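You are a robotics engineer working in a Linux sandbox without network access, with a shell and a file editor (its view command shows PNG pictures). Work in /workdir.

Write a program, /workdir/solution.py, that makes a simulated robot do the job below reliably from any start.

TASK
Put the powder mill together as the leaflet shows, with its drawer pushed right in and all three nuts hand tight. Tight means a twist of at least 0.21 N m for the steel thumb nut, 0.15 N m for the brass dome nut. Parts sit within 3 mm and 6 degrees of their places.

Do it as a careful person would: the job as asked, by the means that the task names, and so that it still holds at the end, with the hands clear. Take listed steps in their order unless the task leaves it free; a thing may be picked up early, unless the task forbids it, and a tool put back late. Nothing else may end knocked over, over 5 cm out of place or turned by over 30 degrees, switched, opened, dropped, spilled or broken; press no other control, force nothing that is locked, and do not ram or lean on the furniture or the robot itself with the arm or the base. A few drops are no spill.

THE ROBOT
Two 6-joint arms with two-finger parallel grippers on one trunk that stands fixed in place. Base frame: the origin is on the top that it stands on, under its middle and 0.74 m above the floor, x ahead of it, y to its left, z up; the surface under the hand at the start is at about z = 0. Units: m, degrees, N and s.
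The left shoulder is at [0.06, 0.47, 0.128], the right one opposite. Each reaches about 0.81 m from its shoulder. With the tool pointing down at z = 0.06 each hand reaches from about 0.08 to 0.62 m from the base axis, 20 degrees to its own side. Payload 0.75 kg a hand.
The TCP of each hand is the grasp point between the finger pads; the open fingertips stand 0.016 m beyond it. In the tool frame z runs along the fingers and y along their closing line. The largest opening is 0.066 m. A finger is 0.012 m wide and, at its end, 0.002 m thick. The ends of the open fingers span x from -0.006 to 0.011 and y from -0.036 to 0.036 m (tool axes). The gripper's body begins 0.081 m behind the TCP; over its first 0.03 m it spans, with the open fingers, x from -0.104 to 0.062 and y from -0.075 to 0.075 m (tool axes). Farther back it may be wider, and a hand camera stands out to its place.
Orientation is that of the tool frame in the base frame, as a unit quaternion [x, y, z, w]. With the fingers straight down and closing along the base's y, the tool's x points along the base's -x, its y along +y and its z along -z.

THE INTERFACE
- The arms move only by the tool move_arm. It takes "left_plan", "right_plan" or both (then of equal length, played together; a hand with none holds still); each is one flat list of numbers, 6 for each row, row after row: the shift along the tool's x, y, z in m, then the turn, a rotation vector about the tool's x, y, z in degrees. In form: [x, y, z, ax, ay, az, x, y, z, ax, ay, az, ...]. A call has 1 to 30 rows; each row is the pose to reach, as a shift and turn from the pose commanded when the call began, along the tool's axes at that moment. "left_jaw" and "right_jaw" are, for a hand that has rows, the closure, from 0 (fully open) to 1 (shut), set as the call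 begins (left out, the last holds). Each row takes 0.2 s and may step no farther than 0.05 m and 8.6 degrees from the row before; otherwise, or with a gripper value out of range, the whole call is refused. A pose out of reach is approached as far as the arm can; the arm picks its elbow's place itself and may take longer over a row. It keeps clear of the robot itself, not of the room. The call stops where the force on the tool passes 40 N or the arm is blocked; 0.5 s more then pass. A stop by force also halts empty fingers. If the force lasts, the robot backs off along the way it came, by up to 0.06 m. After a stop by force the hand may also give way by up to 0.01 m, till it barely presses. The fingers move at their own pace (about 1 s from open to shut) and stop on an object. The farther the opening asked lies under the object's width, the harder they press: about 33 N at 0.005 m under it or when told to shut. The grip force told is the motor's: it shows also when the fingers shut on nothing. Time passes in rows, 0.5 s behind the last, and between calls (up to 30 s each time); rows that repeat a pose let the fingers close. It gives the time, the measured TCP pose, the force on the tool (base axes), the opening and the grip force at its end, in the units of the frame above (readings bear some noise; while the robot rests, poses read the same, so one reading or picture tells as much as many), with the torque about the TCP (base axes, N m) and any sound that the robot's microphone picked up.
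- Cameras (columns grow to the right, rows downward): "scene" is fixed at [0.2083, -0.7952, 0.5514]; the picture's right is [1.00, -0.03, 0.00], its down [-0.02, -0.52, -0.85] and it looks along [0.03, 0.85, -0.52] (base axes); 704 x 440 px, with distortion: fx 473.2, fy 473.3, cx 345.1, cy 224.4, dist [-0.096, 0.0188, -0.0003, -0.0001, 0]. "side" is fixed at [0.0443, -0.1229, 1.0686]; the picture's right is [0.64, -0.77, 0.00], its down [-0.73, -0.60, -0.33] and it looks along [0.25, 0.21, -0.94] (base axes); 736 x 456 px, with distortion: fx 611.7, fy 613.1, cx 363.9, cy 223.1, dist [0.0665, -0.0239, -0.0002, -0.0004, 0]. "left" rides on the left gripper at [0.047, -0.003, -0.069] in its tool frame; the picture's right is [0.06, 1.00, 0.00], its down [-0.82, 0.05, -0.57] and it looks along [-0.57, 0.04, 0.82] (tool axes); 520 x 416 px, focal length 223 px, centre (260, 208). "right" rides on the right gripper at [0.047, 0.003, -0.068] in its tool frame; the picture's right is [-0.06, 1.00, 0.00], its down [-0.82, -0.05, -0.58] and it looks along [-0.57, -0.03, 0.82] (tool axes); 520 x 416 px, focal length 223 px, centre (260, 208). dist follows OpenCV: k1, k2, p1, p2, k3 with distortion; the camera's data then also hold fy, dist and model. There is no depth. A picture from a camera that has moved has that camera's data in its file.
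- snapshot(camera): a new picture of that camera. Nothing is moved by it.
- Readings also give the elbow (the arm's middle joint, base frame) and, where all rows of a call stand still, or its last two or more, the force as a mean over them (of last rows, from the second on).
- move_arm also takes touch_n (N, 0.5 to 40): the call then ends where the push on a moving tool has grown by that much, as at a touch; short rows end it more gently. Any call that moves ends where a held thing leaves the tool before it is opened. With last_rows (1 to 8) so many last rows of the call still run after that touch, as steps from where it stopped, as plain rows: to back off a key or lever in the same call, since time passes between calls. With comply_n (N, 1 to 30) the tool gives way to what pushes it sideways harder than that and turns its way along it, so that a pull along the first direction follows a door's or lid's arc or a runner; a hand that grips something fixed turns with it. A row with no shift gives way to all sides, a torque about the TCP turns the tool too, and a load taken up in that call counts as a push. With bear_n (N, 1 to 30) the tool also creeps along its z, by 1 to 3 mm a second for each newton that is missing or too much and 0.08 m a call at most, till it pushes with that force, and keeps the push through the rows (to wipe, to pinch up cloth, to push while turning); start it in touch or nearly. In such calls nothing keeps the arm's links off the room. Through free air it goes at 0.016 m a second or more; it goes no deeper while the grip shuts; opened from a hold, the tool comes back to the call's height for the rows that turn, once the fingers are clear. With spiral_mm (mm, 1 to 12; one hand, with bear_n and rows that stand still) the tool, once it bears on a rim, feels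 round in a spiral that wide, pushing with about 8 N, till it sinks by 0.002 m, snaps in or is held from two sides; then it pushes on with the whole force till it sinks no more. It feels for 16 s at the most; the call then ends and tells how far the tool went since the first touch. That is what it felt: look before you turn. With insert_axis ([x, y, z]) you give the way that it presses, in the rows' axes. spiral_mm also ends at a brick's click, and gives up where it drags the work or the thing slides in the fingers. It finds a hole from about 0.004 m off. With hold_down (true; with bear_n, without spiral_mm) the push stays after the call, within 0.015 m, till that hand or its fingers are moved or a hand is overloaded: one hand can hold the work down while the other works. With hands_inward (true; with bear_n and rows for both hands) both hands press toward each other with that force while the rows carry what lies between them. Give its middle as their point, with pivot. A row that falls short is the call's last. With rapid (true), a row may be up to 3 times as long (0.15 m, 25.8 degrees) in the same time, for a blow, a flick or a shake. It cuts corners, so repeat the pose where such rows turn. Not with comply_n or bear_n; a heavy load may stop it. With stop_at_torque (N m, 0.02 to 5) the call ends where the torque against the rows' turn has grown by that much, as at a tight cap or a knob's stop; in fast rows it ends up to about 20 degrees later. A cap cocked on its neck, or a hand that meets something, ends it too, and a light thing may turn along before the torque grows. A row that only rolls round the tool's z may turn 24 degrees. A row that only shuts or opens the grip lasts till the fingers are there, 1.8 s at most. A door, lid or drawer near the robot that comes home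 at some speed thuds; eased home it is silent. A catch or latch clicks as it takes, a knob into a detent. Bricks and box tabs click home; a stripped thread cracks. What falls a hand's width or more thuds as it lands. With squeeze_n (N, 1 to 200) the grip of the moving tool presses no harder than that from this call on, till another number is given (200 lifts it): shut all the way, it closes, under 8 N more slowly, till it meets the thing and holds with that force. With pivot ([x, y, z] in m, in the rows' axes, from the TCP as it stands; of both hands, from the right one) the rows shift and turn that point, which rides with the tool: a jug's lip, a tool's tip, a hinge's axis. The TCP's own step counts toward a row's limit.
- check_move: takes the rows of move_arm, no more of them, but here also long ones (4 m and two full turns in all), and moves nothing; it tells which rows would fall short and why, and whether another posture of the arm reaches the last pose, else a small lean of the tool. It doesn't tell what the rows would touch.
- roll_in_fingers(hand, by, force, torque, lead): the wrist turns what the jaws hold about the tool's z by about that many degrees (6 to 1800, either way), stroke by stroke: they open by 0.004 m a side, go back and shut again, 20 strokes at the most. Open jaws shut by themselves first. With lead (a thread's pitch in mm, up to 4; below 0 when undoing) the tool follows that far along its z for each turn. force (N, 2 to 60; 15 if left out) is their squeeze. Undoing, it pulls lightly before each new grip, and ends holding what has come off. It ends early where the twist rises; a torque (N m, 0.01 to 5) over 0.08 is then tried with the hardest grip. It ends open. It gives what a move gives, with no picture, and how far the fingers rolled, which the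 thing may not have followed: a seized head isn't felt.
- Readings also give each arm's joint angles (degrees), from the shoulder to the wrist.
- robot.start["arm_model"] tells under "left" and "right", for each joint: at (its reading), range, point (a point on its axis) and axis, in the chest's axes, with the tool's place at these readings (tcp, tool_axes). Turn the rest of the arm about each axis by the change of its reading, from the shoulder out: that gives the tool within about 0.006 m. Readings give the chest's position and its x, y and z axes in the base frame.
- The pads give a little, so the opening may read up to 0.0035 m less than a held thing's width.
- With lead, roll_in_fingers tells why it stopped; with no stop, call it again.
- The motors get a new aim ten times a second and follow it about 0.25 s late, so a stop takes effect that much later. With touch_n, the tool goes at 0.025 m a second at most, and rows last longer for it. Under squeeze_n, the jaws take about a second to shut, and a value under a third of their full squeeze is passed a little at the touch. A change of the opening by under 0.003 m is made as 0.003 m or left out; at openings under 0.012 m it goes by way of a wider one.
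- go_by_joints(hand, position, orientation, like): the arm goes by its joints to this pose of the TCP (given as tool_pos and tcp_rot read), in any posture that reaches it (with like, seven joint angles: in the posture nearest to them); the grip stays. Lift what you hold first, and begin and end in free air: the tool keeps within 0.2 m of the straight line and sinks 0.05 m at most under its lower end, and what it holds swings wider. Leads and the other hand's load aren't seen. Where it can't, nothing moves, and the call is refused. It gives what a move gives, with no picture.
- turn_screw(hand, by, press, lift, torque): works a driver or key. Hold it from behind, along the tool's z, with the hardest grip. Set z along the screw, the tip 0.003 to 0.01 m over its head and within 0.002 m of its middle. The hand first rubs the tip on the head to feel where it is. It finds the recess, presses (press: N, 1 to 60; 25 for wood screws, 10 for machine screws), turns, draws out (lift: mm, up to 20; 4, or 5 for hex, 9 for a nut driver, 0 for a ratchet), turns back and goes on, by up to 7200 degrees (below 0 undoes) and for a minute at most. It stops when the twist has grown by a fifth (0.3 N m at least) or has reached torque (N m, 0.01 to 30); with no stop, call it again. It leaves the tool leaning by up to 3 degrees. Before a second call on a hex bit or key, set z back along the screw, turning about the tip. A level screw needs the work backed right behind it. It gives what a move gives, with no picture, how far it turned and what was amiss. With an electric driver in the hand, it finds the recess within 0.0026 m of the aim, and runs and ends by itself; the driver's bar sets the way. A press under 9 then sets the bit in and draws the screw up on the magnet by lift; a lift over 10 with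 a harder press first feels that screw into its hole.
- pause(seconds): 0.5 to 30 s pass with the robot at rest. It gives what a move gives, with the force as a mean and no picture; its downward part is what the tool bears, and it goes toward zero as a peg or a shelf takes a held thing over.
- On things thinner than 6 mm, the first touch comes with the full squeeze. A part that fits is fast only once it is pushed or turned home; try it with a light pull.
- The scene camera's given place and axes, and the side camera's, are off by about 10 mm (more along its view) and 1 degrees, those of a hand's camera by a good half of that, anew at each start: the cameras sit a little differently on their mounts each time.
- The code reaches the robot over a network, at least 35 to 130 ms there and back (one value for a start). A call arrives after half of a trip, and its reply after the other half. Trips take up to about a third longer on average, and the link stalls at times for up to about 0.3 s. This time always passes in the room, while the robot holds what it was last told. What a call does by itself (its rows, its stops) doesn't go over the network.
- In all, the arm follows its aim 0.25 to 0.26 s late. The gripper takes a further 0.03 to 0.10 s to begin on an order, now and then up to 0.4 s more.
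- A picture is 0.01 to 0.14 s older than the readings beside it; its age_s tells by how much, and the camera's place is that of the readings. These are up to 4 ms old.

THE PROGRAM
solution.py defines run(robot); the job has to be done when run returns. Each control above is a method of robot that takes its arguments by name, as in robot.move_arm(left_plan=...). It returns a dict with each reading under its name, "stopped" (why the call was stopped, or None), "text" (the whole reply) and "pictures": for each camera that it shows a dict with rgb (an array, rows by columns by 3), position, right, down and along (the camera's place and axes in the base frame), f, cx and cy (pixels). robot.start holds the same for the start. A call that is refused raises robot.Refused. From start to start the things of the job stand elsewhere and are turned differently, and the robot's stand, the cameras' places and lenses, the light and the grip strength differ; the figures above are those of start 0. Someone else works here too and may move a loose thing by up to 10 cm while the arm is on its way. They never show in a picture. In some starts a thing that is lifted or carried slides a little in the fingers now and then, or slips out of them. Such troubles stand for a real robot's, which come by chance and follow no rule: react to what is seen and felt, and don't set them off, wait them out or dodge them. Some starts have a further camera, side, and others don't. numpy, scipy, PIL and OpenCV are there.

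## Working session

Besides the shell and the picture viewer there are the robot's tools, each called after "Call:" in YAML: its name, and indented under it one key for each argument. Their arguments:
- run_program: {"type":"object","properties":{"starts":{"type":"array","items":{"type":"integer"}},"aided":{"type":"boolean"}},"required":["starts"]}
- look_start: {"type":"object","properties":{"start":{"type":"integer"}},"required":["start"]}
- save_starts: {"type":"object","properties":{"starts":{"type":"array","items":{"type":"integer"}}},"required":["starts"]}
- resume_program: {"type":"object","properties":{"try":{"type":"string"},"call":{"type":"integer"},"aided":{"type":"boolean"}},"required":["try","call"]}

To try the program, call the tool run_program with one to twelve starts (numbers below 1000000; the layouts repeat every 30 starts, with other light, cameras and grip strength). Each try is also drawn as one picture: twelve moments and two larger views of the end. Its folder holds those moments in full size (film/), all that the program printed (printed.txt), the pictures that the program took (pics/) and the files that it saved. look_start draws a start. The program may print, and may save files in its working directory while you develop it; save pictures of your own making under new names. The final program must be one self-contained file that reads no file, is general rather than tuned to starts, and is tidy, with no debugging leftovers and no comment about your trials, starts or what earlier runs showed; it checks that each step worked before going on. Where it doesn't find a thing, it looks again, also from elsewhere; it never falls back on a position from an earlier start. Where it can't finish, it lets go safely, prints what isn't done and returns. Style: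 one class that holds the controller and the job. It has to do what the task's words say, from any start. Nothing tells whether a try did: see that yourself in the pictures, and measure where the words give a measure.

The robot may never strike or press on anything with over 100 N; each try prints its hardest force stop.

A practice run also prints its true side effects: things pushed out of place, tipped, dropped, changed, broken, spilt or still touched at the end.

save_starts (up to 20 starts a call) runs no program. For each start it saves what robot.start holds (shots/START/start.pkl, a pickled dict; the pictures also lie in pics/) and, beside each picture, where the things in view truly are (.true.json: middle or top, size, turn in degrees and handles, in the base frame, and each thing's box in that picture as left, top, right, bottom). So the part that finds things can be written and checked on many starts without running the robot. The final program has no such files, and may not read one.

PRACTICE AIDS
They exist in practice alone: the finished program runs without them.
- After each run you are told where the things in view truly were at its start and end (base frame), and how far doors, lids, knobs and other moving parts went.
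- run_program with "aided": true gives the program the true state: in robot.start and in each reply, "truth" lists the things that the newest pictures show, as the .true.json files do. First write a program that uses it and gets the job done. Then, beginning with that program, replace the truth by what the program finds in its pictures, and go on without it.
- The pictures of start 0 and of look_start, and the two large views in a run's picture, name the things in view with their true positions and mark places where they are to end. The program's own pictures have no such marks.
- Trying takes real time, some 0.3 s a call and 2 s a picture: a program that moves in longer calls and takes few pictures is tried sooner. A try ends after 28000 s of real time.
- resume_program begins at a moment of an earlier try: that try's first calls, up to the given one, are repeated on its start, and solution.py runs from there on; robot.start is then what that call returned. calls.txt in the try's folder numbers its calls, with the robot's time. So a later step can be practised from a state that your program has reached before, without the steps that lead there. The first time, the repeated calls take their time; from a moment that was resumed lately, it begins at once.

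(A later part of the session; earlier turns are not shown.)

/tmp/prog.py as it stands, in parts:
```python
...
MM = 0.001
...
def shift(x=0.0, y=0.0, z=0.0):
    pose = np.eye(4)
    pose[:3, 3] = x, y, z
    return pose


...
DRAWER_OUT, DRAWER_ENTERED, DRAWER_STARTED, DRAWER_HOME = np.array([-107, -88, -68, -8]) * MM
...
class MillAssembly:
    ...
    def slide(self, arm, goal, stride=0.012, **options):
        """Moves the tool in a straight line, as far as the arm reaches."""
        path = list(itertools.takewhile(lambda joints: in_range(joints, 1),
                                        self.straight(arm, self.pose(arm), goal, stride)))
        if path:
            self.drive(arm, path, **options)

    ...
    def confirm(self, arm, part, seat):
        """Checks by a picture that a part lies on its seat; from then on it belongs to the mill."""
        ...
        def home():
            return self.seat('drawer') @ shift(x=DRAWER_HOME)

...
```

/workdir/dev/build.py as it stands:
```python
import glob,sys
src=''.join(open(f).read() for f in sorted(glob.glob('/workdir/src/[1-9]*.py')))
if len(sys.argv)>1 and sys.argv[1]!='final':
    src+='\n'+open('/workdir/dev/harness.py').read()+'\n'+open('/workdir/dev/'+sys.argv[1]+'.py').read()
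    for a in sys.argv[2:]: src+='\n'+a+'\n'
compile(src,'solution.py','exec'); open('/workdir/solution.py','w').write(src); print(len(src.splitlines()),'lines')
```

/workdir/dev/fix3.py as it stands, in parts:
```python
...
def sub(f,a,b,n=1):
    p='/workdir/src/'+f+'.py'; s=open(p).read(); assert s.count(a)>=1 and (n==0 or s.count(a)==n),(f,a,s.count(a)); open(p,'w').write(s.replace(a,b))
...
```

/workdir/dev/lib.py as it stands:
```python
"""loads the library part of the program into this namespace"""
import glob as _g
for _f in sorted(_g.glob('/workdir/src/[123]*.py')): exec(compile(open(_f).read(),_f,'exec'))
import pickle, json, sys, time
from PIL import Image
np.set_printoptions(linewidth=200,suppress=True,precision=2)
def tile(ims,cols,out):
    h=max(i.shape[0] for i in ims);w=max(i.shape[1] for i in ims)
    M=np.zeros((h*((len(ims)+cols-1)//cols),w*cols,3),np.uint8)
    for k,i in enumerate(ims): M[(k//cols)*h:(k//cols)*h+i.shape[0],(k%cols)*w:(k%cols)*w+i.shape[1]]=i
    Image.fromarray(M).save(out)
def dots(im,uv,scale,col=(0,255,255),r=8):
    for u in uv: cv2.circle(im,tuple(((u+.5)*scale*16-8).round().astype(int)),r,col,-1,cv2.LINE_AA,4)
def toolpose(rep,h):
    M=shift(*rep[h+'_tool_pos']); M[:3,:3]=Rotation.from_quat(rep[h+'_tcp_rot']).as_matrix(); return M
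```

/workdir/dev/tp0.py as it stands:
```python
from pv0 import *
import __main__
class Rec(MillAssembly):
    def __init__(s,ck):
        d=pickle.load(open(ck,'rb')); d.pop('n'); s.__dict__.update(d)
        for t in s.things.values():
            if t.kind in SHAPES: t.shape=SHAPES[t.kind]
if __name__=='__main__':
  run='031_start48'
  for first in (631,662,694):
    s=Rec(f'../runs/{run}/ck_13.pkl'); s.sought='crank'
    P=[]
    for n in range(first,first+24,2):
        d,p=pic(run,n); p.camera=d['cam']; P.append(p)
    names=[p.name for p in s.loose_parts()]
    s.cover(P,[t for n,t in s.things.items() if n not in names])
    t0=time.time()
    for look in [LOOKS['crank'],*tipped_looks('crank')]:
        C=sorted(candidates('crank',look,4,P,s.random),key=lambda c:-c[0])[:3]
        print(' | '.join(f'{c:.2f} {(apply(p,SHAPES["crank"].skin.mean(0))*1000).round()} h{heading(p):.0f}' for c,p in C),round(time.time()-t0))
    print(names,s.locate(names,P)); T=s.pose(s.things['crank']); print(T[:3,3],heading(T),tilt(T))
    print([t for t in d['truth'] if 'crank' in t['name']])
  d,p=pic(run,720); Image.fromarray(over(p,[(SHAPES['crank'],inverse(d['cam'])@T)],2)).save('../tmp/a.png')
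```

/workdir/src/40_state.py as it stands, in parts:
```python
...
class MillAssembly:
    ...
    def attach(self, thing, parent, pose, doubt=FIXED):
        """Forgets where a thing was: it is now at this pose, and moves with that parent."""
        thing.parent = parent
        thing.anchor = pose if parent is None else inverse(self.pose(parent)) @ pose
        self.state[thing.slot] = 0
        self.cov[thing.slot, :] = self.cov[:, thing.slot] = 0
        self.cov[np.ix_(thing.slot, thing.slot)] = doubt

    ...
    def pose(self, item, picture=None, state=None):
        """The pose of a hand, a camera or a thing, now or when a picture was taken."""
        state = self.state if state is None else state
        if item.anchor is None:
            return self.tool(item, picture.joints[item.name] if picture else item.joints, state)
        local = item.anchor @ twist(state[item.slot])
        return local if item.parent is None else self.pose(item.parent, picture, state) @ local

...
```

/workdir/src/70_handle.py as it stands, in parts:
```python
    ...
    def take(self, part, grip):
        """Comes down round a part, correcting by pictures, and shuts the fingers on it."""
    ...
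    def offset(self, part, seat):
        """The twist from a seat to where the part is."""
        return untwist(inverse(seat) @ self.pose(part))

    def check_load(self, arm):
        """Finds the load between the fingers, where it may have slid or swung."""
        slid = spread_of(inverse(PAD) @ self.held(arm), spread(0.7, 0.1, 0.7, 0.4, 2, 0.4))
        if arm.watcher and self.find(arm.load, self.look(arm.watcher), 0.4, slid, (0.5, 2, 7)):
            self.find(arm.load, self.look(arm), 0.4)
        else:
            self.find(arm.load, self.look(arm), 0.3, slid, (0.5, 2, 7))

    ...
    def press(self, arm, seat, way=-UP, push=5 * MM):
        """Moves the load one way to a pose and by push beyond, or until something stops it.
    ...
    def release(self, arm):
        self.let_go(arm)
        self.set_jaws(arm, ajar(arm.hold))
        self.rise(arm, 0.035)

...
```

```bash
cd /workdir/dev; cat fix3.py | head -20; cat > fix17.py <<'EOF'
from fix3 import sub
sub('36_parts', "'spindle': (93.4, 80, 106)", "'spindle': (93.4,)")
sub('70_handle', '''        """Lowers the load on to its seat; where it catches, backs off and tries a little aside."""
        left = None
        for aside in tries:
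            if left is not None:
''', '''        """Lowers the load on to its seat; where it catches, backs off and tries a little aside.

        A small gap that outlasts many tries is more likely misjudged than real.
        """
        left = None
        for count, aside in enumerate(tries):
            if count:
''')
sub('70_handle', "            if left < near:\n", "            if left < near + 0.2 * MM * count:\n")
sub('70_handle', '''    def lift(self, arm):
        """Raises the load off the bench, or clear of what it is threaded on in the mill."""
        part, rise = arm.load, 0.03
        off = self.offset(part, self.seat(part.name))
        if np.linalg.norm(off[:2]) < 0.02:
''', '''    def back_out(self, arm):
        """Draws the drawer that a hand holds out of its opening."""
        seat = self.seat('drawer')
        way = DRAWER_OUT - self.offset(arm.load, seat)[0]
        self.slide(arm, shift(*way * seat[:3, 0]) @ self.pose(arm), 3 * MM, free=False)

    def lift(self, arm):
        """Raises the load off the bench, or clear of what it is threaded on in the mill."""
        part, rise = arm.load, 0.03
        off = self.offset(part, self.seat(part.name))
        if part.kind == 'drawer' and np.linalg.norm(off[:2] * [1, 4]) < -DRAWER_OUT:
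            self.back_out(arm)
        elif np.linalg.norm(off[:2]) < 0.02:
''')
sub('80_job', '''            self.slide(arm, shift(*inward * (DRAWER_OUT - reached[0])) @ self.pose(arm), 3 * MM, free=False)
''', '''            self.back_out(arm)
''')
sub('80_job', '''        """Takes the drawer by its knob and guides it right in."""''', '''        """Takes the drawer by its knob and guides it right in. After a mishap it stays in the mill."""''')
sub('80_job', '''        self.take(drawer, grip)
        self.check_load(grip.arm)
        for push in (7 * MM, 13 * MM):
            if self.press(grip.arm, home(), home()[:3, 0], push) < 5 * MM:
                break
        self.release(grip.arm)
        self.confirm(grip.arm, drawer, home)
''', '''        try:
            self.take(drawer, grip)
            self.check_load(grip.arm)
            for push in (7 * MM, 13 * MM):
                if self.press(grip.arm, home(), home()[:3, 0], push) < 5 * MM:
                    break
            self.release(grip.arm)
            self.confirm(grip.arm, drawer, home)
        finally:
            grip.arm.load = None
            self.attach(drawer, self.things['mill'], self.pose(drawer))
''')
EOF
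python fix17.py; sleep 120; cat ../tmp/o2.txt; cat tp3.py; cat harness.py
```

```text
import re
def sub(f,a,b,n=1):
    p='/workdir/src/'+f+'.py'; s=open(p).read(); assert s.count(a)>=1 and (n==0 or s.count(a)==n),(f,a,s.count(a)); open(p,'w').write(s.replace(a,b))
if __name__=='__main__':
  sub('10_head','JOINT_PLAY = np.array([0.17, 0.8, 0.48, 0.22, 0.22, 0.2])\n','''JOINT_LAG = np.array([[-0.2, -1.95, -0.7, -0.22, -0.27, -0.2], [0.2, -0.2, 0.05, 0.22, 0.12, 0.2]])
LAG_CHANGE = np.array([[0.2, 0.9, 0.4, 0.25, 0.3, 0.2], [0.2, 0.35, 0.35, 0.25, 0.3, 0.2]])
''')
  sub('10_head','PAD = shift(x=3 * MM, z=9 * MM)\n','PAD = shift(x=3 * MM, z=9 * MM)\nPALM = np.array([-0.009, 0, -0.079])\n')
  sub('10_head','''def in_range(joints):
    return bool(np.all((joints > JOINT_RANGE[:, 0]) & (joints < JOINT_RANGE[:, 1])))
''','''def reachable(side, joints):
    """Whether the joints are in their ranges and keep the palm off the trunk and the arm's foot."""
    if np.any((joints < JOINT_RANGE[:, 0]) | (joints > JOINT_RANGE[:, 1])):
        return False
    body = np.array([[0, 0, 0.098], [*shoulder(side)[:2], 0.036]])
    return all(np.linalg.norm(apply(arm_links(side, joints)[2], PALM) - body, axis=1) > [0.125, 0.205])


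def joints_toward(place_of, joints, goal, shares, slack):
    """Joint angles that take place_of(joints) close to a goal nearby, each turning by its share."""
037_start81:06:212:hopper [([0.507, -0.058, 0.037], 73.0, 31)]
  t  0 0.04 [494. -72.  30.] t0 | 0.02 [491. -84.  30.] t0
  t 65 0.18 [514. -55.  38.] t55 | 0.17 [515. -62.  38.] t56
  t180 0.13 [511. -71.  25.] t169 | 0.12 [510. -71.  25.] t169
  t 30 0.30 [509. -63.  40.] t30 | 0.29 [509. -64.  40.] t30
  t100 0.03 [330. 536.  48.] t94 | 0.02 [314. 484.  46.] t101
  t130 0.19 [501. -69.  49.] t126 | 0.16 [497. -67.  50.] t126
  time 56
  close [np.float64(0.56), np.float64(0.56)] True [509.35 -63.41  39.2 ] 31.003722165354127
037_start81:06:273:hopper [([0.507, -0.058, 0.037], 73.0, 31)]
  t  0 0.05 [495. -68.  30.] t0 | 0.01 [483. -77.  30.] t0
  t 65 0.20 [514. -57.  38.] t55 | 0.17 [508. -51.  38.] t57
  t180 0.09 [503. -72.  25.] t171 | 0.09 [502. -71.  25.] t172
  t 30 0.27 [510. -64.  40.] t30 | 0.26 [508. -63.  41.] t30
  t100 0.03 [310. 482.  46.] t101 | 0.02 [331. 491.  47.] t103
  t130 0.18 [496. -67.  49.] t124 | 0.16 [501. -66.  49.] t129
  time 58
  close [np.float64(0.65), np.float64(0.66)] True [508.98 -63.83  39.05] 30.875324472607574
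035_start78:06:357:hopper [([0.521, -0.047, 0.049], -68.0, 131)]
  t  0 0.00 [243. 423.  30.] t0 | 0.00 [338. 429.  30.] t0
  t 65 0.14 [524. -56.  38.] t61 | 0.13 [506. -55.  36.] t57
  t180 0.02 [350. 444.  24.] t175 | 0.02 [350. 444.  24.] t174
  t 30 0.03 [254. 462.  40.] t35 | 0.02 [253. 439.  40.] t32
  t100 0.02 [258. 443.  46.] t102 | 0.02 [475. 544.  46.] t100
  t130 0.03 [257. 422.  48.] t131 | 0.02 [242. 453.  49.] t131
  time 54
  close [np.float64(0.3), np.float64(0.41)] True [527.62 -50.61  37.79] 61.75909504104868
035_start79:06:316:hopper [([0.482, -0.226, 0.035], -80.0, 65)]
  t  0 0.01 [ 469. -232.   30.] t0 | 0.01 [361. 504.  30.] t0
  t 65 0.15 [ 482. -225.   37.] t67 | 0.15 [ 480. -229.   38.] t64
  t180 0.03 [372. 499.  23.] t174 | 0.03 [372. 500.  24.] t174
  t 30 0.04 [ 477. -228.   39.] t38 | 0.04 [ 479. -232.   40.] t29
  t100 0.05 [ 481. -212.   46.] t109 | 0.05 [ 488. -226.   47.] t100
  t130 0.04 [ 473. -234.   48.] t127 | 0.04 [ 481. -206.   49.] t129
  time 56
  close [np.float64(0.72), np.float64(0.72)] True [ 482.53 -226.91   36.83] 64.63790462689954
from tp0 import *
import os
for a in sys.argv[1:]:
    run,ck,last,sought=a.split(':'); s=Rec(f'../runs/{run}/ck_{ck}.pkl'); s.sought=sought; s.upset=set(); kind=kind_of(sought)
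    N=[k for k in sorted(int(f[:4]) for f in os.listdir(f'../runs/{run}/ov')) if k<int(last)][-12:]; P=[]; T=[]
    for n in N:
        d,p=pic(run,n); p.camera=d['cam']; P.append(p); T+=[(t['centre'],t['yaw'],t['tilt']) for t in d['truth'] if NAMES.get(t['name'])==kind]
    names=[p.name for p in s.loose_parts()]+[sought]; s.cover(P,[t for n,t in s.things.items() if n not in names]); print(a,T[-1:]); t0=time.time(); B=[]
    for look in [LOOKS[kind],*tipped_looks(kind)]:
        C=sorted((c for c in candidates(kind,look,4,P,s.random) if not s.clutter[cells(c[1][:3,3])]),key=lambda c:-c[0])[:2]; B+=C
        print('  t%3.0f'%tilt(look.rest),' | '.join(f'{c:.2f} {(apply(p,SHAPES[kind].skin.mean(0))*1000).round()} t{tilt(p):.0f}' for c,p in C))
    print('  time',round(time.time()-t0))
    if os.path.exists(f'../runs/{run}/ov/{int(last):04d}.pkl'):
        d,p=pic(run,int(last)); p.arm=Record(camera=Record(parent=None,anchor=d['cam'],slot=s.new_slot(spread(1,1,1.2,.2,.2,.2))))
        part=s.add_thing(sought,kind,max(B,key=lambda c:c[0])[1]); skin=apply(s.pose(part),part.shape.skin); D=spread_of(shift(*-skin.mean(0))@s.pose(part),spread(1,1,.5,1,1,1))
        print('  close',[round(s.fit(part,p,k*D).agreement,2) for k in (9,81)],s.find(part,p,.3,9*D,(1,3)),apply(s.pose(part),part.shape.skin.mean(0))*1000,tilt(s.pose(part)))
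import pickle, os, time, traceback
from PIL import Image
np.set_printoptions(linewidth=200,suppress=True,precision=2)
U=np.array([1000,1000,1000,1,1,1.])
RESUME=None; VERBOSE=1; OVERLAY=True; MAXCALLS=1100; UNTIL=99; import sys
class Spy:
    def __init__(s,robot,n=0): s.r=robot; s.n=n; s.start=robot.start; s.Refused=robot.Refused; s.truth=robot.start.get('truth'); s.last=robot.start; s.wall={}; s.seen={}
    def __getattr__(s,k):
        f=getattr(s.r,k)
        def call(**a):
            s.n+=1
            if s.n>MAXCALLS: raise SystemExit('too many calls')
            t0=time.time(); rep=f(**a); w=s.wall.setdefault(k,[0,0]); w[0]+=1; w[1]+=time.time()-t0
            if rep.get('truth'): s.truth=rep['truth']
            if 't' in rep: s.last=rep
            extra={x:v for x,v in rep.items() if not x.startswith(('left_','right_','chest','stopped in','stops so far')) and x not in('text','pictures','truth','t','taken') and 'allow a turn' not in x and v is not None}
            if extra: print(f'  #{s.n} {k}',str(extra)[:200])
            return rep
        return call
NAMES={'powder drawer':'drawer','ring burr':'ring burr','burr spindle':'spindle','brass hopper':'hopper','green bridge bar':'bridge bar','cream spacer collar':'collar','red crank':'crank','steel thumb nut':'thumb nut','brass dome nut':'dome nut'}
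def truepose(t):
    k=NAMES[t['name']]; x,y=t['centre'][:2]; z=t['foot_top_z'][0]; yaw=t['yaw']
    if k=='drawer': return shift(x,y,z)@turn('z',yaw+90)@shift(x=.0087)
    if k=='crank': return shift(x,y,z)@turn('z',yaw)@shift(x=-.0367)
    return shift(x,y,z)@turn('z',yaw)
class Dev(MillAssembly):
    def __init__(s,robot):
        if RESUME:
            d=pickle.load(open(RESUME,'rb')); n=d.pop('n'); s.__dict__.update(d); s.robot=Spy(robot,n)
            for t in s.things.values():
                if t.kind in SHAPES: t.shape=SHAPES[t.kind]
        else: super().__init__(Spy(robot))
        s.pic=None
    def checkpoint(s,tag):
        d={k:v for k,v in s.__dict__.items() if k not in('robot','pic')}; d['n']=s.robot.n
        sh={n:t.shape for n,t in s.things.items()}
        for t in s.things.values():
            if t.kind in SHAPES: t.shape=None
        pickle.dump(d,open(f'ck_{tag}.pkl','wb'))
        for n,t in s.things.items(): t.shape=sh[n]
        print(f'== checkpoint {tag} call {s.robot.n} t={s.robot.last["t"]}',flush=True)
    def fit(s,thing,picture,moved):
        r=super().fit(thing,picture,moved); s.fits.append(r.agreement); return r
    fits=[]
    def find(s,thing,picture,*a,**k):
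        p0=inverse(s.pose(picture.arm.camera,picture))@s.pose(thing,picture); s.fits=[]
        r=super().find(thing,picture,*a,**k)
        d=untwist(inverse(p0)@inverse(s.pose(picture.arm.camera,picture))@s.pose(thing,picture))*U
        if max(s.fits)>-1 and (thing.name!='mill' or not r or np.abs(d).max()>2):
            print(f'  #{getattr(picture,"n",s.robot.n)} fit {thing.name} {r} a={np.round(s.fits,2)} d={np.round(d,1)}')
        return r
    def look(s,arm):
        s.flush(); s.pic=super().look(arm); s.pic.n=s.robot.n; return s.pic
    def send(s,*a,**k):
        s.flush(); return super().send(*a,**k)
    def flush(s):
        p,s.pic=s.pic,None
        if p is None or not OVERLAY: return
        C=inverse(s.pose(p.arm.camera,p)); sc=[(t.shape,C@s.pose(t,p)) for t in s.things.values()]
        os.makedirs('ov',exist_ok=True)
        E=[project(p,apply(M,visible_edges(p,sh,M,sc[:k]+sc[k+1:])[0])) for k,(sh,M) in enumerate(sc)]
        pickle.dump(dict(rgb=p.rgb,free=np.packbits(p.free),focal=p.focal,edges=np.vstack([np.empty((0,2))]+E),poses={n:(t.kind,M) for (n,t),(_,M) in zip(s.things.items(),sc)},cam=inverse(C),tool=s.pose(p.arm,p),joints=p.joints[p.arm.name],arm=p.arm.name,width=p.width,truth=s.robot.truth),open(f'ov/{p.n:04d}.pkl','wb'))
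    def report(s):
        for a in s.arms: print(a.name,'base',s.state[a.slot[:6]]*U,'off',s.state[a.slot[6:12]],'eye',s.state[a.camera.slot]*U,'trim',a.trim)
    def truth(s,kind):
        for t in s.robot.truth or []:
            if NAMES.get(t["name"])==kind and (kind!="thumb nut" or t["centre"][2]>.012):
                m=inverse(s.pose(s.things['mill'])) if 'mill' in s.things else np.eye(4)
                print('  truth',kind,'mill frame',np.round(apply(m,np.array(t['centre']))*1000,1),'z',t['foot_top_z'],'yaw',round(t['yaw']-heading(inverse(m)),1),'tilt',t['tilt'])
def guarded(d,f):
    out=sys.stdout; sys.stdout=open('log.txt','w',buffering=1); t0=time.time(); c0=time.process_time()
    try: f(d)
    except (Exception,SystemExit): traceback.print_exc(file=sys.stdout); print('!! crashed',traceback.format_exc().splitlines()[-1])
    pickle.dump(getattr(d,'lags',[]),open('lags.pkl','wb'))
    d.flush(); print('!! calls',d.robot.n,'steps',getattr(d,'done',0),f'wall {time.time()-t0:.0f} cpu {time.process_time()-c0:.0f}',{k:(v[0],round(v[1])) for k,v in d.robot.wall.items()})
    sys.stdout.close(); sys.stdout=out
    print(*[l[3:130] for l in open('log.txt').read().splitlines() if l.startswith('!!')][-7:],sep='\n')
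```

```bash
cd /workdir/dev; python - <<'EOF'
from fix3 import sub
sub('36_parts', "'hopper': (65, 180, 30, 100, 130)", "'hopper': (65, 180, 30)")
EOF
python build.py t12 "MAXCALLS=1300"; df -h /workdir | tail -1; du -sh ../runs
```

```text
2068 lines
/dev/vda        252G   14G   68G  17% /
12G	../runs
```

Call:
run_program:
  starts: [90]
  aided: true

```text
start 90: the program ran to its end; ended at 1312 s after 1087 calls; force stops 1, the hardest at 40 N; side effects: none; picture: runs/038_start90/film.png
truly, at the start (base frame, m): powder drawer middle [0.162, 0.164, 0.017], turned -67.0 degrees; ring burr middle [0.215, 0.397, 0.011], turned -87.0 degrees; burr spindle middle [0.369, 0.305, 0.078], turned -87.0 degrees; brass hopper middle [0.49, 0.28, 0.027], turned 84.0 degrees; green bridge bar middle [0.398, -0.161, 0.006], turned -102.0 degrees; cream spacer collar middle [0.322, -0.353, 0.009], turned -107.0 degrees; red crank middle [0.315, 0.138, 0.022], turned -165.0 degrees; steel thumb nut middle [0.305, -0.085, 0.007], turned 132.0 degrees; steel thumb nut middle [0.228, -0.226, 0.007], turned -22.0 degrees; brass dome nut middle [0.351, -0.272, 0.011], turned 101.0 degrees; mill leaflet middle [0.573, -0.001, 0.133], turned -89.0 degrees; red spring clip middle [0.345, 0.474, 0.016], turned -92.0 degrees; red spring clip middle [0.25, 0.469, 0.016], turned -80.0 degrees
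truly, at the end (base frame, m): powder drawer middle [0.326, 0.026, 0.025], turned -86.0 degrees; ring burr middle [0.343, 0.027, 0.073], turned -102.0 degrees; burr spindle middle [0.343, 0.028, 0.12], turned -30.0 degrees; brass hopper middle [0.343, 0.027, 0.097], turned -177.0 degrees; green bridge bar middle [0.343, 0.028, 0.136], turned -87.0 degrees; cream spacer collar middle [0.343, 0.029, 0.151], turned 93.0 degrees; red crank middle [0.312, 0.006, 0.182], turned -144.0 degrees; steel thumb nut middle [0.34, 0.08, 0.149], turned 130.0 degrees; steel thumb nut middle [0.346, -0.024, 0.149], turned -41.0 degrees; brass dome nut middle [0.342, 0.028, 0.189], turned -22.0 degrees; red spring clip middle [0.345, 0.474, 0.016], turned -92.0 degrees; red spring clip middle [0.25, 0.469, 0.016], turned -80.0 degrees; pale mould half middle [0.301, 0.561, 0.023], turned 8.0 degrees; mould leaflet middle [0.544, 0.749, 0.133], turned -87.0 degrees
#326 put in the thumb nut 1: the right arm fell short: stopped in row 1 (right hand): the force on the tool passed its limit at
calls 1087 steps 18 wall 2164 cpu 93 {'go_by_joints': (26, 42), 'snapshot': (230, 116), 'move_arm': (831, 1916)}
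```

```bash
cd /workdir/runs/038_start90; awk '/===== put in the thumb nut 1/,/===== put in the thumb nut 2/' log.txt | cut -c1-200 | head -90
```

```text
===== put in the thumb nut 1 # 233
 take thumb nut 1 right pinch [0. 0. 7.] cost 1.5+0.7+2.7
  #236 fit thumb nut 1 True a=[0.76] d=[ 1.3  0.4 -0.6  0.  -0.   0. ]
    settle 1 err [0.2 0.7 1. ] rot 0.3 elbow 107
  #238 fit thumb nut 1 True a=[0.75] d=[ 0.  -0.1  0.4 -0.  -0.   0. ]
    settle 1 err [-0.   0.1  1.2] rot 0.4 elbow 107
  taken w 0.0269 true [-128.6 -247.9    0. ] y-25 t0 est [-127.6 -247.5    0. ] y57 t0.0
  #242 fit thumb nut 1 True a=[0.6 0.6 0.6] d=[-0.2  0.   0.3  0.1  0.1  0. ]
     load true [-127.5 -246.9   33. ] y-25 t0 est [-126.8 -246.9   33.1] y57 t0.4 w 0.0269
  #245 fit mill True a=[0.58] d=[ 0.1 -2.4 -0.1 -0.3  0.1 -0.1]
  #245 fit thumb nut 1 True a=[0.88] d=[-0.  -0.   0.3 -0.3  0.2 -0. ]
     load true [ -0.8  50.8 166. ] y-173 t1 est [ -0.8  52.2 167.1] y-90 t0.3 w 0.0269
    settle 2 err [ 0.3 -0.3  0.7] rot 0.4 elbow 50
  #248 fit thumb nut 1 True a=[0.91] d=[-0.   0.   0.1  0.1  0.1  0. ]
     load true [  0.2  49.8 161. ] y-173 t0 est [  0.4  51.4 162.6] y-90 t0.5 w 0.0269
  press left 2.6 F [-10.0, -14.8, 1.5] off [-0.5 -0.2  2.6 -0.5 -0.5  0.4]
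  #254 fit thumb nut 1 True a=[0.91] d=[-0.2  0.  -0.   0.1  0.3  0. ]
     load true [ -0.7  51.8 149. ] y-169 t0 est [ -0.2  52.7 151.8] y-90 t0.4 w 0.0265
  #256 fit thumb nut 1 True a=[0.91] d=[-0.1  0.  -0.   0.1  0.3 -0. ]
     load true [ -0.7  51.8 149. ] y-168 t0 est [ -0.1  52.7 152.2] y-89 t0.5 w 0.0265
    settle 2 err [0.2 0.2 1.2] rot 0.8 elbow 47
  #259 fit thumb nut 1 True a=[0.9] d=[-0.   0.  -0.   0.1  0.2 -0. ]
     load true [  0.2  50.8 154. ] y-168 t0 est [  0.4  52.2 157.2] y-89 t0.2 w 0.0265
  press left 3.5 F [2.3, 4.0, 9.8] off [-0.5  0.3  3.5 -0.3 -0.7  0.6]
  #263 fit thumb nut 1 True a=[0.91] d=[-0.1  0.  -0.   0.1  0.3 -0. ]
     load true [ -0.7  51.8 149. ] y-168 t0 est [  0.3  52.5 152.9] y-89 t0.4 w 0.0265
  #265 fit thumb nut 1 True a=[0.91] d=[-0.   0.  -0.   0.1  0.3 -0. ]
     load true [ -0.7  51.8 149. ] y-168 t0 est [  0.1  52.3 152.9] y-89 t0.6 w 0.0265
    settle 5 err [-0.3  1.2 -1.2] rot 0.4 elbow 48
  #271 fit thumb nut 1 True a=[0.91] d=[-0.1  0.  -0.   0.1  0.1 -0. ]
     load true [ -0.8  50.8 152. ] y-168 t0 est [ -0.   52.2 155.6] y-90 t0.5 w 0.0265
    settle 4 err [-0.1  1.1 -0.8] rot 1.1 elbow 48
  #276 fit thumb nut 1 True a=[0.91] d=[-0.2  0.  -0.1  0.1  0.2 -0. ]
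     load true [ -0.8  50.8 151. ] y-167 t1 est [ -0.2  52.1 155.5] y-90 t1.2 w 0.0265
    settle 4 err [-0.3  1.2 -1.3] rot 0.3 elbow 47
  #281 fit thumb nut 1 True a=[0.91] d=[-0.1  0.  -0.   0.1  0.3 -0. ]
     load true [ -0.8  50.8 151. ] y-167 t2 est [ -0.3  52.2 155.3] y-90 t0.6 w 0.0265
  press left 4.3 F [-11.8, -17.0, -3.8] off [-1.5  0.   4.3  0.3 -0.2  0.1]
  #284 fit thumb nut 1 True a=[0.92] d=[-0.2  0.  -0.   0.1  0.1 -0. ]
     load true [ -0.8  50.8 149. ] y-167 t1 est [  0.2  52.2 152.9] y-90 t0.5 w 0.0265
  #286 fit thumb nut 1 True a=[0.91] d=[-0.   0.   0.   0.1  0.   0. ]
     load true [  0.2  50.8 153. ] y-167 t0 est [  0.4  52.2 155.5] y-90 t1.0 w 0.0265
    settle 1 err [ 0.3 -0.   0.8] rot 0.9 elbow 43
  #288 fit thumb nut 1 True a=[0.92] d=[-0.   0.   0.   0.1  0.1 -0. ]
     load true [  0.3  51.8 155. ] y-167 t0 est [  0.4  52.9 157.4] y-90 t0.9 w 0.0265
  press left 10.6 F [2.9, 4.1, 10.2] off [-0.8  0.9 10.6  0.3 -0.9  0.4]
  #290 fit thumb nut 1 True a=[0.9] d=[-0.1  0.   0.1  0.   0.8 -0. ]
     load true [  0.3  52.8 157. ] y-167 t1 est [  0.8  53.9 161. ] y-90 t0.4 w 0.0265
  #292 fit thumb nut 1 True a=[0.91] d=[-0.1  0.   0.   0.   0.3 -0. ]
     load true [  0.3  52.8 161. ] y-167 t2 est [  0.4  53.8 165.2] y-90 t0.2 w 0.0265
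    settle 1 err [-0.3  0.1  0.7] rot 1.0 elbow 39
  #294 fit thumb nut 1 True a=[0.91] d=[ 0.   0.   0.   0.  -0.2  0. ]
     load true [  0.2  50.8 160. ] y-167 t2 est [  0.7  51.1 163.6] y-89 t1.3 w 0.0265
  press left 10.8 F [15.9, 26.3, 8.2] off [-0.9 -0.5 10.8  0.5  0.8  0. ]
  #298 fit thumb nut 1 True a=[0.91] d=[ 0.   0.   0.   0.1 -0.1  0. ]
     load true [  0.3  51.8 156. ] y-168 t1 est [  0.7  52.1 160. ] y-90 t0.9 w 0.0265
  #300 fit thumb nut 1 True a=[0.9] d=[ 0.   0.  -0.   0.1 -0.1  0. ]
     load true [  1.3  51.7 161. ] y-167 t1 est [  1.2  51.5 164.7] y-90 t0.9 w 0.0265
    settle 4 err [ 0.  -0.6  2.6] rot 0.4 elbow 41
  #305 fit thumb nut 1 True a=[0.85] d=[ 0.  -0.  -0.  -0.1  0.1 -0. ]
     load true [ -0.7  51.8 163. ] y-168 t1 est [ -0.9  52.1 166.9] y-90 t0.5 w 0.0265
  press left 5.2 F [-8.3, -14.3, 2.1] off [ 0.6  0.7  5.2  0.1  0.1 -0.2]
  #311 fit thumb nut 1 True a=[0.91] d=[ 0.1 -0.  -0.3  0.1  0.1 -0. ]
     load true [ -0.7  51.8 149. ] y-167 t0 est [ -0.1  52.3 154. ] y-90 t0.4 w 0.0265
  #313 fit thumb nut 1 True a=[0.92] d=[ 0.   0.  -0.2  0.1  0.1 -0. ]
     load true [ -0.7  51.8 149. ] y-167 t0 est [  0.   52.2 154.1] y-90 t0.1 w 0.0265
    settle 4 err [-0.5  0.1  1.9] rot 1.4 elbow 44
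  #318 fit thumb nut 1 True a=[0.92] d=[-0.   0.  -0.1  0.1  0.1 -0. ]
     load true [  0.3  51.8 155. ] y-167 t1 est [  0.5  52.9 160.1] y-91 t1.3 w 0.0265
  press left 5.4 F [-7.4, -11.1, 0.3] off [ 0.2 -1.   5.4  0.9  0.1 -0.5]
  #322 fit thumb nut 1 True a=[0.92] d=[ 0.1  0.   0.   0.1 -0.   0. ]
     load true [ -0.7  51.8 149. ] y-167 t0 est [  0.4  52.4 154.5] y-91 t1.0 w 0.0265
  #324 fit thumb nut 1 True a=[0.91] d=[ 0.   0.  -0.   0.   0.1 -0. ]
     load true [ -0.7  51.8 149. ] y-167 t0 est [  0.3  52.6 154.7] y-91 t1.1 w 0.0265
  #326 move_arm {'stopped': 'stopped in row 1 (right hand): the force on the tool passed its limit at 40 N (the readings are from after the stop); the commanded pose is now the measured one'}
!! #326 put in the thumb nut 1: the right arm fell short: stopped in row 1 (right hand): the force on the tool passed its limit at 40 N (the readings are from after the stop); the commanded pose is no
put in the thumb nut 1: the right arm fell short: stopped in row 1 (right hand): the force on the tool passed its limit at 40 N (the readings are from after the stop); the commanded pose is now the me
  #330 fit thumb nut 1 True a=[0.9] d=[ 0.   0.   0.   0.  -0.2  0. ]
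     load true [  0.2  50.8 164. ] y-167 t1 est [  0.7  50.9 169.5] y-90 t0.4 w 0.0265
  #333 fit thumb nut 1 True a=[0.59 0.57 0.56] d=[-0.2 -0.  -0.3  0.1  1.1 -0. ]
     load true [ -95.4 -302.7   22. ] y-35 t1 est [ -94.7 -301.9   23.5] y42 t0.7 w 0.0265
    settle 5 err [ 0.3 -0.3  0.4] rot 1.2 elbow 114
  #339 fit thumb nut 1 True a=[0.59 0.57 0.57] d=[-0.2  0.  -0.1  0.1  0.8 -0. ]
     load true [ -98.4 -302.5   17. ] y-36 t0 est [ -98.  -302.    17.3] y41 t1.2 w 0.0265
  press left -0.0 F [-9.7, -10.2, 16.6] off [ 0.8 -0.3 -0.   0.   0.7 -0. ]
  #346 fit thumb nut 1 True a=[0.62 0.63 0.64] d=[-0.2  0.1  0.3  0.6  0.6 -0. ]
     load true [ -98.4 -301.5    0. ] y-34 t0 est [ -97.6 -301.3    0.3] y42 t1.4 w 0.0267
  let go thumb nut 1 w 0.0267
 located thumb nut 1[305. -86.] thumb nut 2[ 261. -280.] collar[ 321. -356.] crank[352. 146.] dome nut[ 350. -274.] missing []
 take thumb nut 1 right pinch [0. 0. 7.] cost 1.5+1.4+2.7
```

```bash
cd /workdir/runs/038_start90; awk '/===== tighten the thumb nut 1/,/===== put in the collar/' log.txt | grep -E "twist|DRAWN|=====|CONFIRM" | cut -c1-120 | tail -50; awk '/===== tighten the dome/,/===== clear/' log.txt | grep -E "twist|DRAWN|=====|CONFIRM|CRANK" | cut -c1-120 | tail -30
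```

```text
    twist 0.28 wound -111 w 0.0265 tcp [  2.4  54.5 162.7]
    twist 0.27 wound -106 w 0.0267 tcp [  2.5  54.1 162.7]
    twist 0.25 wound -101 w 0.0271 tcp [  3.2  54.5 162.6]
  DRAWN [0.23 0.23] idle 0.04
    twist 0.14 wound -151 w 0.0265 tcp [  0.4  54.1 161.8]
    twist 0.14 wound -146 w 0.0265 tcp [  0.6  53.8 162.1]
    twist 0.25 wound -142 w 0.0265 tcp [  0.8  54.  162.1]
    twist 0.22 wound -137 w 0.0269 tcp [  0.9  54.1 162.1]
    twist 0.21 wound -132 w 0.0271 tcp [  1.4  54.9 161.8]
    twist 0.06 wound -127 w 0.0271 tcp [  1.6  54.3 161.8]
    twist 0.08 wound -121 w 0.0269 tcp [  1.8  54.9 162. ]
    twist 0.05 wound -116 w 0.0265 tcp [  2.5  55.3 162.2]
  DRAWN [0.17 0.2 ] idle 0.04
    twist 0.13 wound -150 w 0.0265 tcp [  0.6  53.4 162.7]
    twist 0.12 wound -145 w 0.0265 tcp [  0.6  53.6 162.7]
    twist 0.23 wound -140 w 0.0265 tcp [  0.7  53.4 162.7]
    twist 0.13 wound -135 w 0.0269 tcp [  0.9  53.8 162.8]
    twist 0.16 wound -130 w 0.0271 tcp [  0.8  53.8 163. ]
    twist 0.11 wound -125 w 0.0271 tcp [  1.   53.8 163. ]
    twist 0.10 wound -120 w 0.0269 tcp [  0.9  53.2 162.9]
    twist 0.09 wound -115 w 0.0265 tcp [  1.1  53.3 162.9]
    twist 0.34 wound -111 w 0.0265 tcp [  1.2  53.2 163. ]
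    twist 0.23 wound -106 w 0.0269 tcp [  1.5  53.5 162.8]
    twist 0.17 wound -100 w 0.0271 tcp [  2.1  53.9 163.1]
    twist 0.14 wound -95 w 0.0271 tcp [  2.8  54.2 163.3]
  DRAWN [0.19 0.3 ] idle 0.04
  CONFIRM thumb nut 1 true [ -0.7  51.8 142. ] y127 t0 est [ -0.  52. 142.] y-0 t0.0
===== tighten the thumb nut 2 # 736
    twist 0.02 wound 159 w 0.0271 tcp [ -0.8 -53.2 169.1]
    twist 0.07 wound 159 w 0.0262 tcp [ -0.5 -52.8 162.4]
    twist 0.02 wound 159 w 0.0271 tcp [ -0.2 -52.9 167.8]
    twist 0.01 wound 159 w 0.0262 tcp [  0.1 -52.6 166.3]
    twist 0.06 wound 159 w 0.0269 tcp [  0.1 -52.8 163.7]
    twist 0.02 wound 159 w 0.0265 tcp [ -0.4 -53.2 159.5]
    twist 0.17 wound 119 w 0.0271 tcp [  0.5 -53.2 159.2]
    twist 0.15 wound 124 w 0.0271 tcp [  0.3 -53.2 159. ]
    twist 0.12 wound 129 w 0.0269 tcp [  0.1 -53.1 159. ]
    twist 0.12 wound 134 w 0.0265 tcp [ -0. -53. 159.]
    twist 0.29 wound 139 w 0.0265 tcp [ -0.1 -52.8 159.1]
    twist 0.21 wound 144 w 0.0265 tcp [ -0.3 -51.8 159.2]
    twist 0.35 wound 149 w 0.0269 tcp [ -0.1 -51.1 159.2]
    twist 0.30 wound 154 w 0.0269 tcp [  0.2 -50.1 159.3]
  DRAWN [0.27 0.33] idle 0.02
    twist 0.29 wound -154 w 0.0265 tcp [  1.1 -51.3 162.6]
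    twist 0.30 wound -148 w 0.0269 tcp [  1.4 -51.5 162.8]
    twist 0.14 wound -143 w 0.0267 tcp [  2.6 -51.5 163.2]
    twist 0.15 wound -138 w 0.0262 tcp [  3.9 -51.6 163. ]
  DRAWN [0.27 0.28] idle 0.02
  CONFIRM thumb nut 2 true [ -0.2 -52.3 142. ] y-44 t0 est [  0. -52. 142.] y-0 t0.0
===== put in the collar # 831
===== tighten the dome nut # 974
  CRANK 117.3 true [ -2.   2. 158.] y117 t2 est [ -0.4   0.2 160. ] y117 t0.8
    twist 0.09 wound 160 w 0.0235 tcp [  1.9  -0.1 204.5]
    twist 0.02 wound 160 w 0.0241 tcp [  1.5   0.1 198.2]
    twist 0.11 wound 160 w 0.0235 tcp [  0.7  -0.2 197.7]
    twist 0.04 wound 159 w 0.0237 tcp [  0.9   0.1 193.6]
    twist 0.05 wound 159 w 0.0241 tcp [ -0.1   1.1 194.8]
    twist 0.04 wound 160 w 0.0237 tcp [  0.3   0.5 194.5]
    twist 0.07 wound 160 w 0.0241 tcp [ -0.1   1.1 193.6]
    twist 0.05 wound -38 w 0.0237 tcp [  1.5   0.4 191.1]
    twist 0.12 wound -31 w 0.0235 tcp [  1.7   0.4 191.6]
    twist 0.26 wound -24 w 0.0235 tcp [  1.8   0.5 191.6]
    twist 0.32 wound -18 w 0.0235 tcp [  1.5   0.7 191.6]
  DRAWN [0.21 0.27] idle 0.05
    twist 0.23 wound -111 w 0.0235 tcp [  0.9   0.5 194.1]
    twist 0.22 wound -103 w 0.0235 tcp [  1.1   1.4 195.3]
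    twist 0.22 wound -96 w 0.0235 tcp [  0.9   0.9 194.2]
    twist 0.27 wound -90 w 0.0235 tcp [  0.7   1.5 196.3]
    twist 0.26 wound -82 w 0.0235 tcp [  0.7   1.6 196.5]
  DRAWN [0.21 0.22] idle 0.05
  CONFIRM dome nut true [ -0.5  -0.3 179. ] y41 t0 est [  0.   0. 178.] y0 t0.0
===== turn the crank to its place # 1072
  CRANK -82.3 true [ -0.5  -1.2 160. ] y-82 t0 est [ -0.1   0.  160. ] y-82 t1.0
  CRANK -148.7 true [ -1.8  -0.6 160. ] y-147 t0 est [  0.2   0.3 160.1] y-149 t0.7
===== clear the hands # 1085
```

```bash
cd /workdir/dev; cat ov3.py; python ov3.py 1 3 038_start90:245 038_start90:254 038_start90:322; ls -t ../tmp | head -3
```

```text
"""ov3.py scale cols run:n ... : marked only"""
import sys,pickle,numpy as np,cv2
from lib import tile,dots
ims=[]; sc=float(sys.argv[1])
for a in sys.argv[3:]:
    run,n=a.split(':'); d=pickle.load(open(f'/workdir/runs/{run}/ov/{int(n):04d}.pkl','rb')); im=cv2.resize(d['rgb'],None,fx=sc,fy=sc,interpolation=cv2.INTER_CUBIC)
    dots(im,d['edges'],sc,r=7); cv2.putText(im,a,(5,20),0,.6,(255,255,0),2); ims.append(im)
tile(ims,int(sys.argv[2]),'/workdir/tmp/a.png')
a.png
o2.txt
src_037
```

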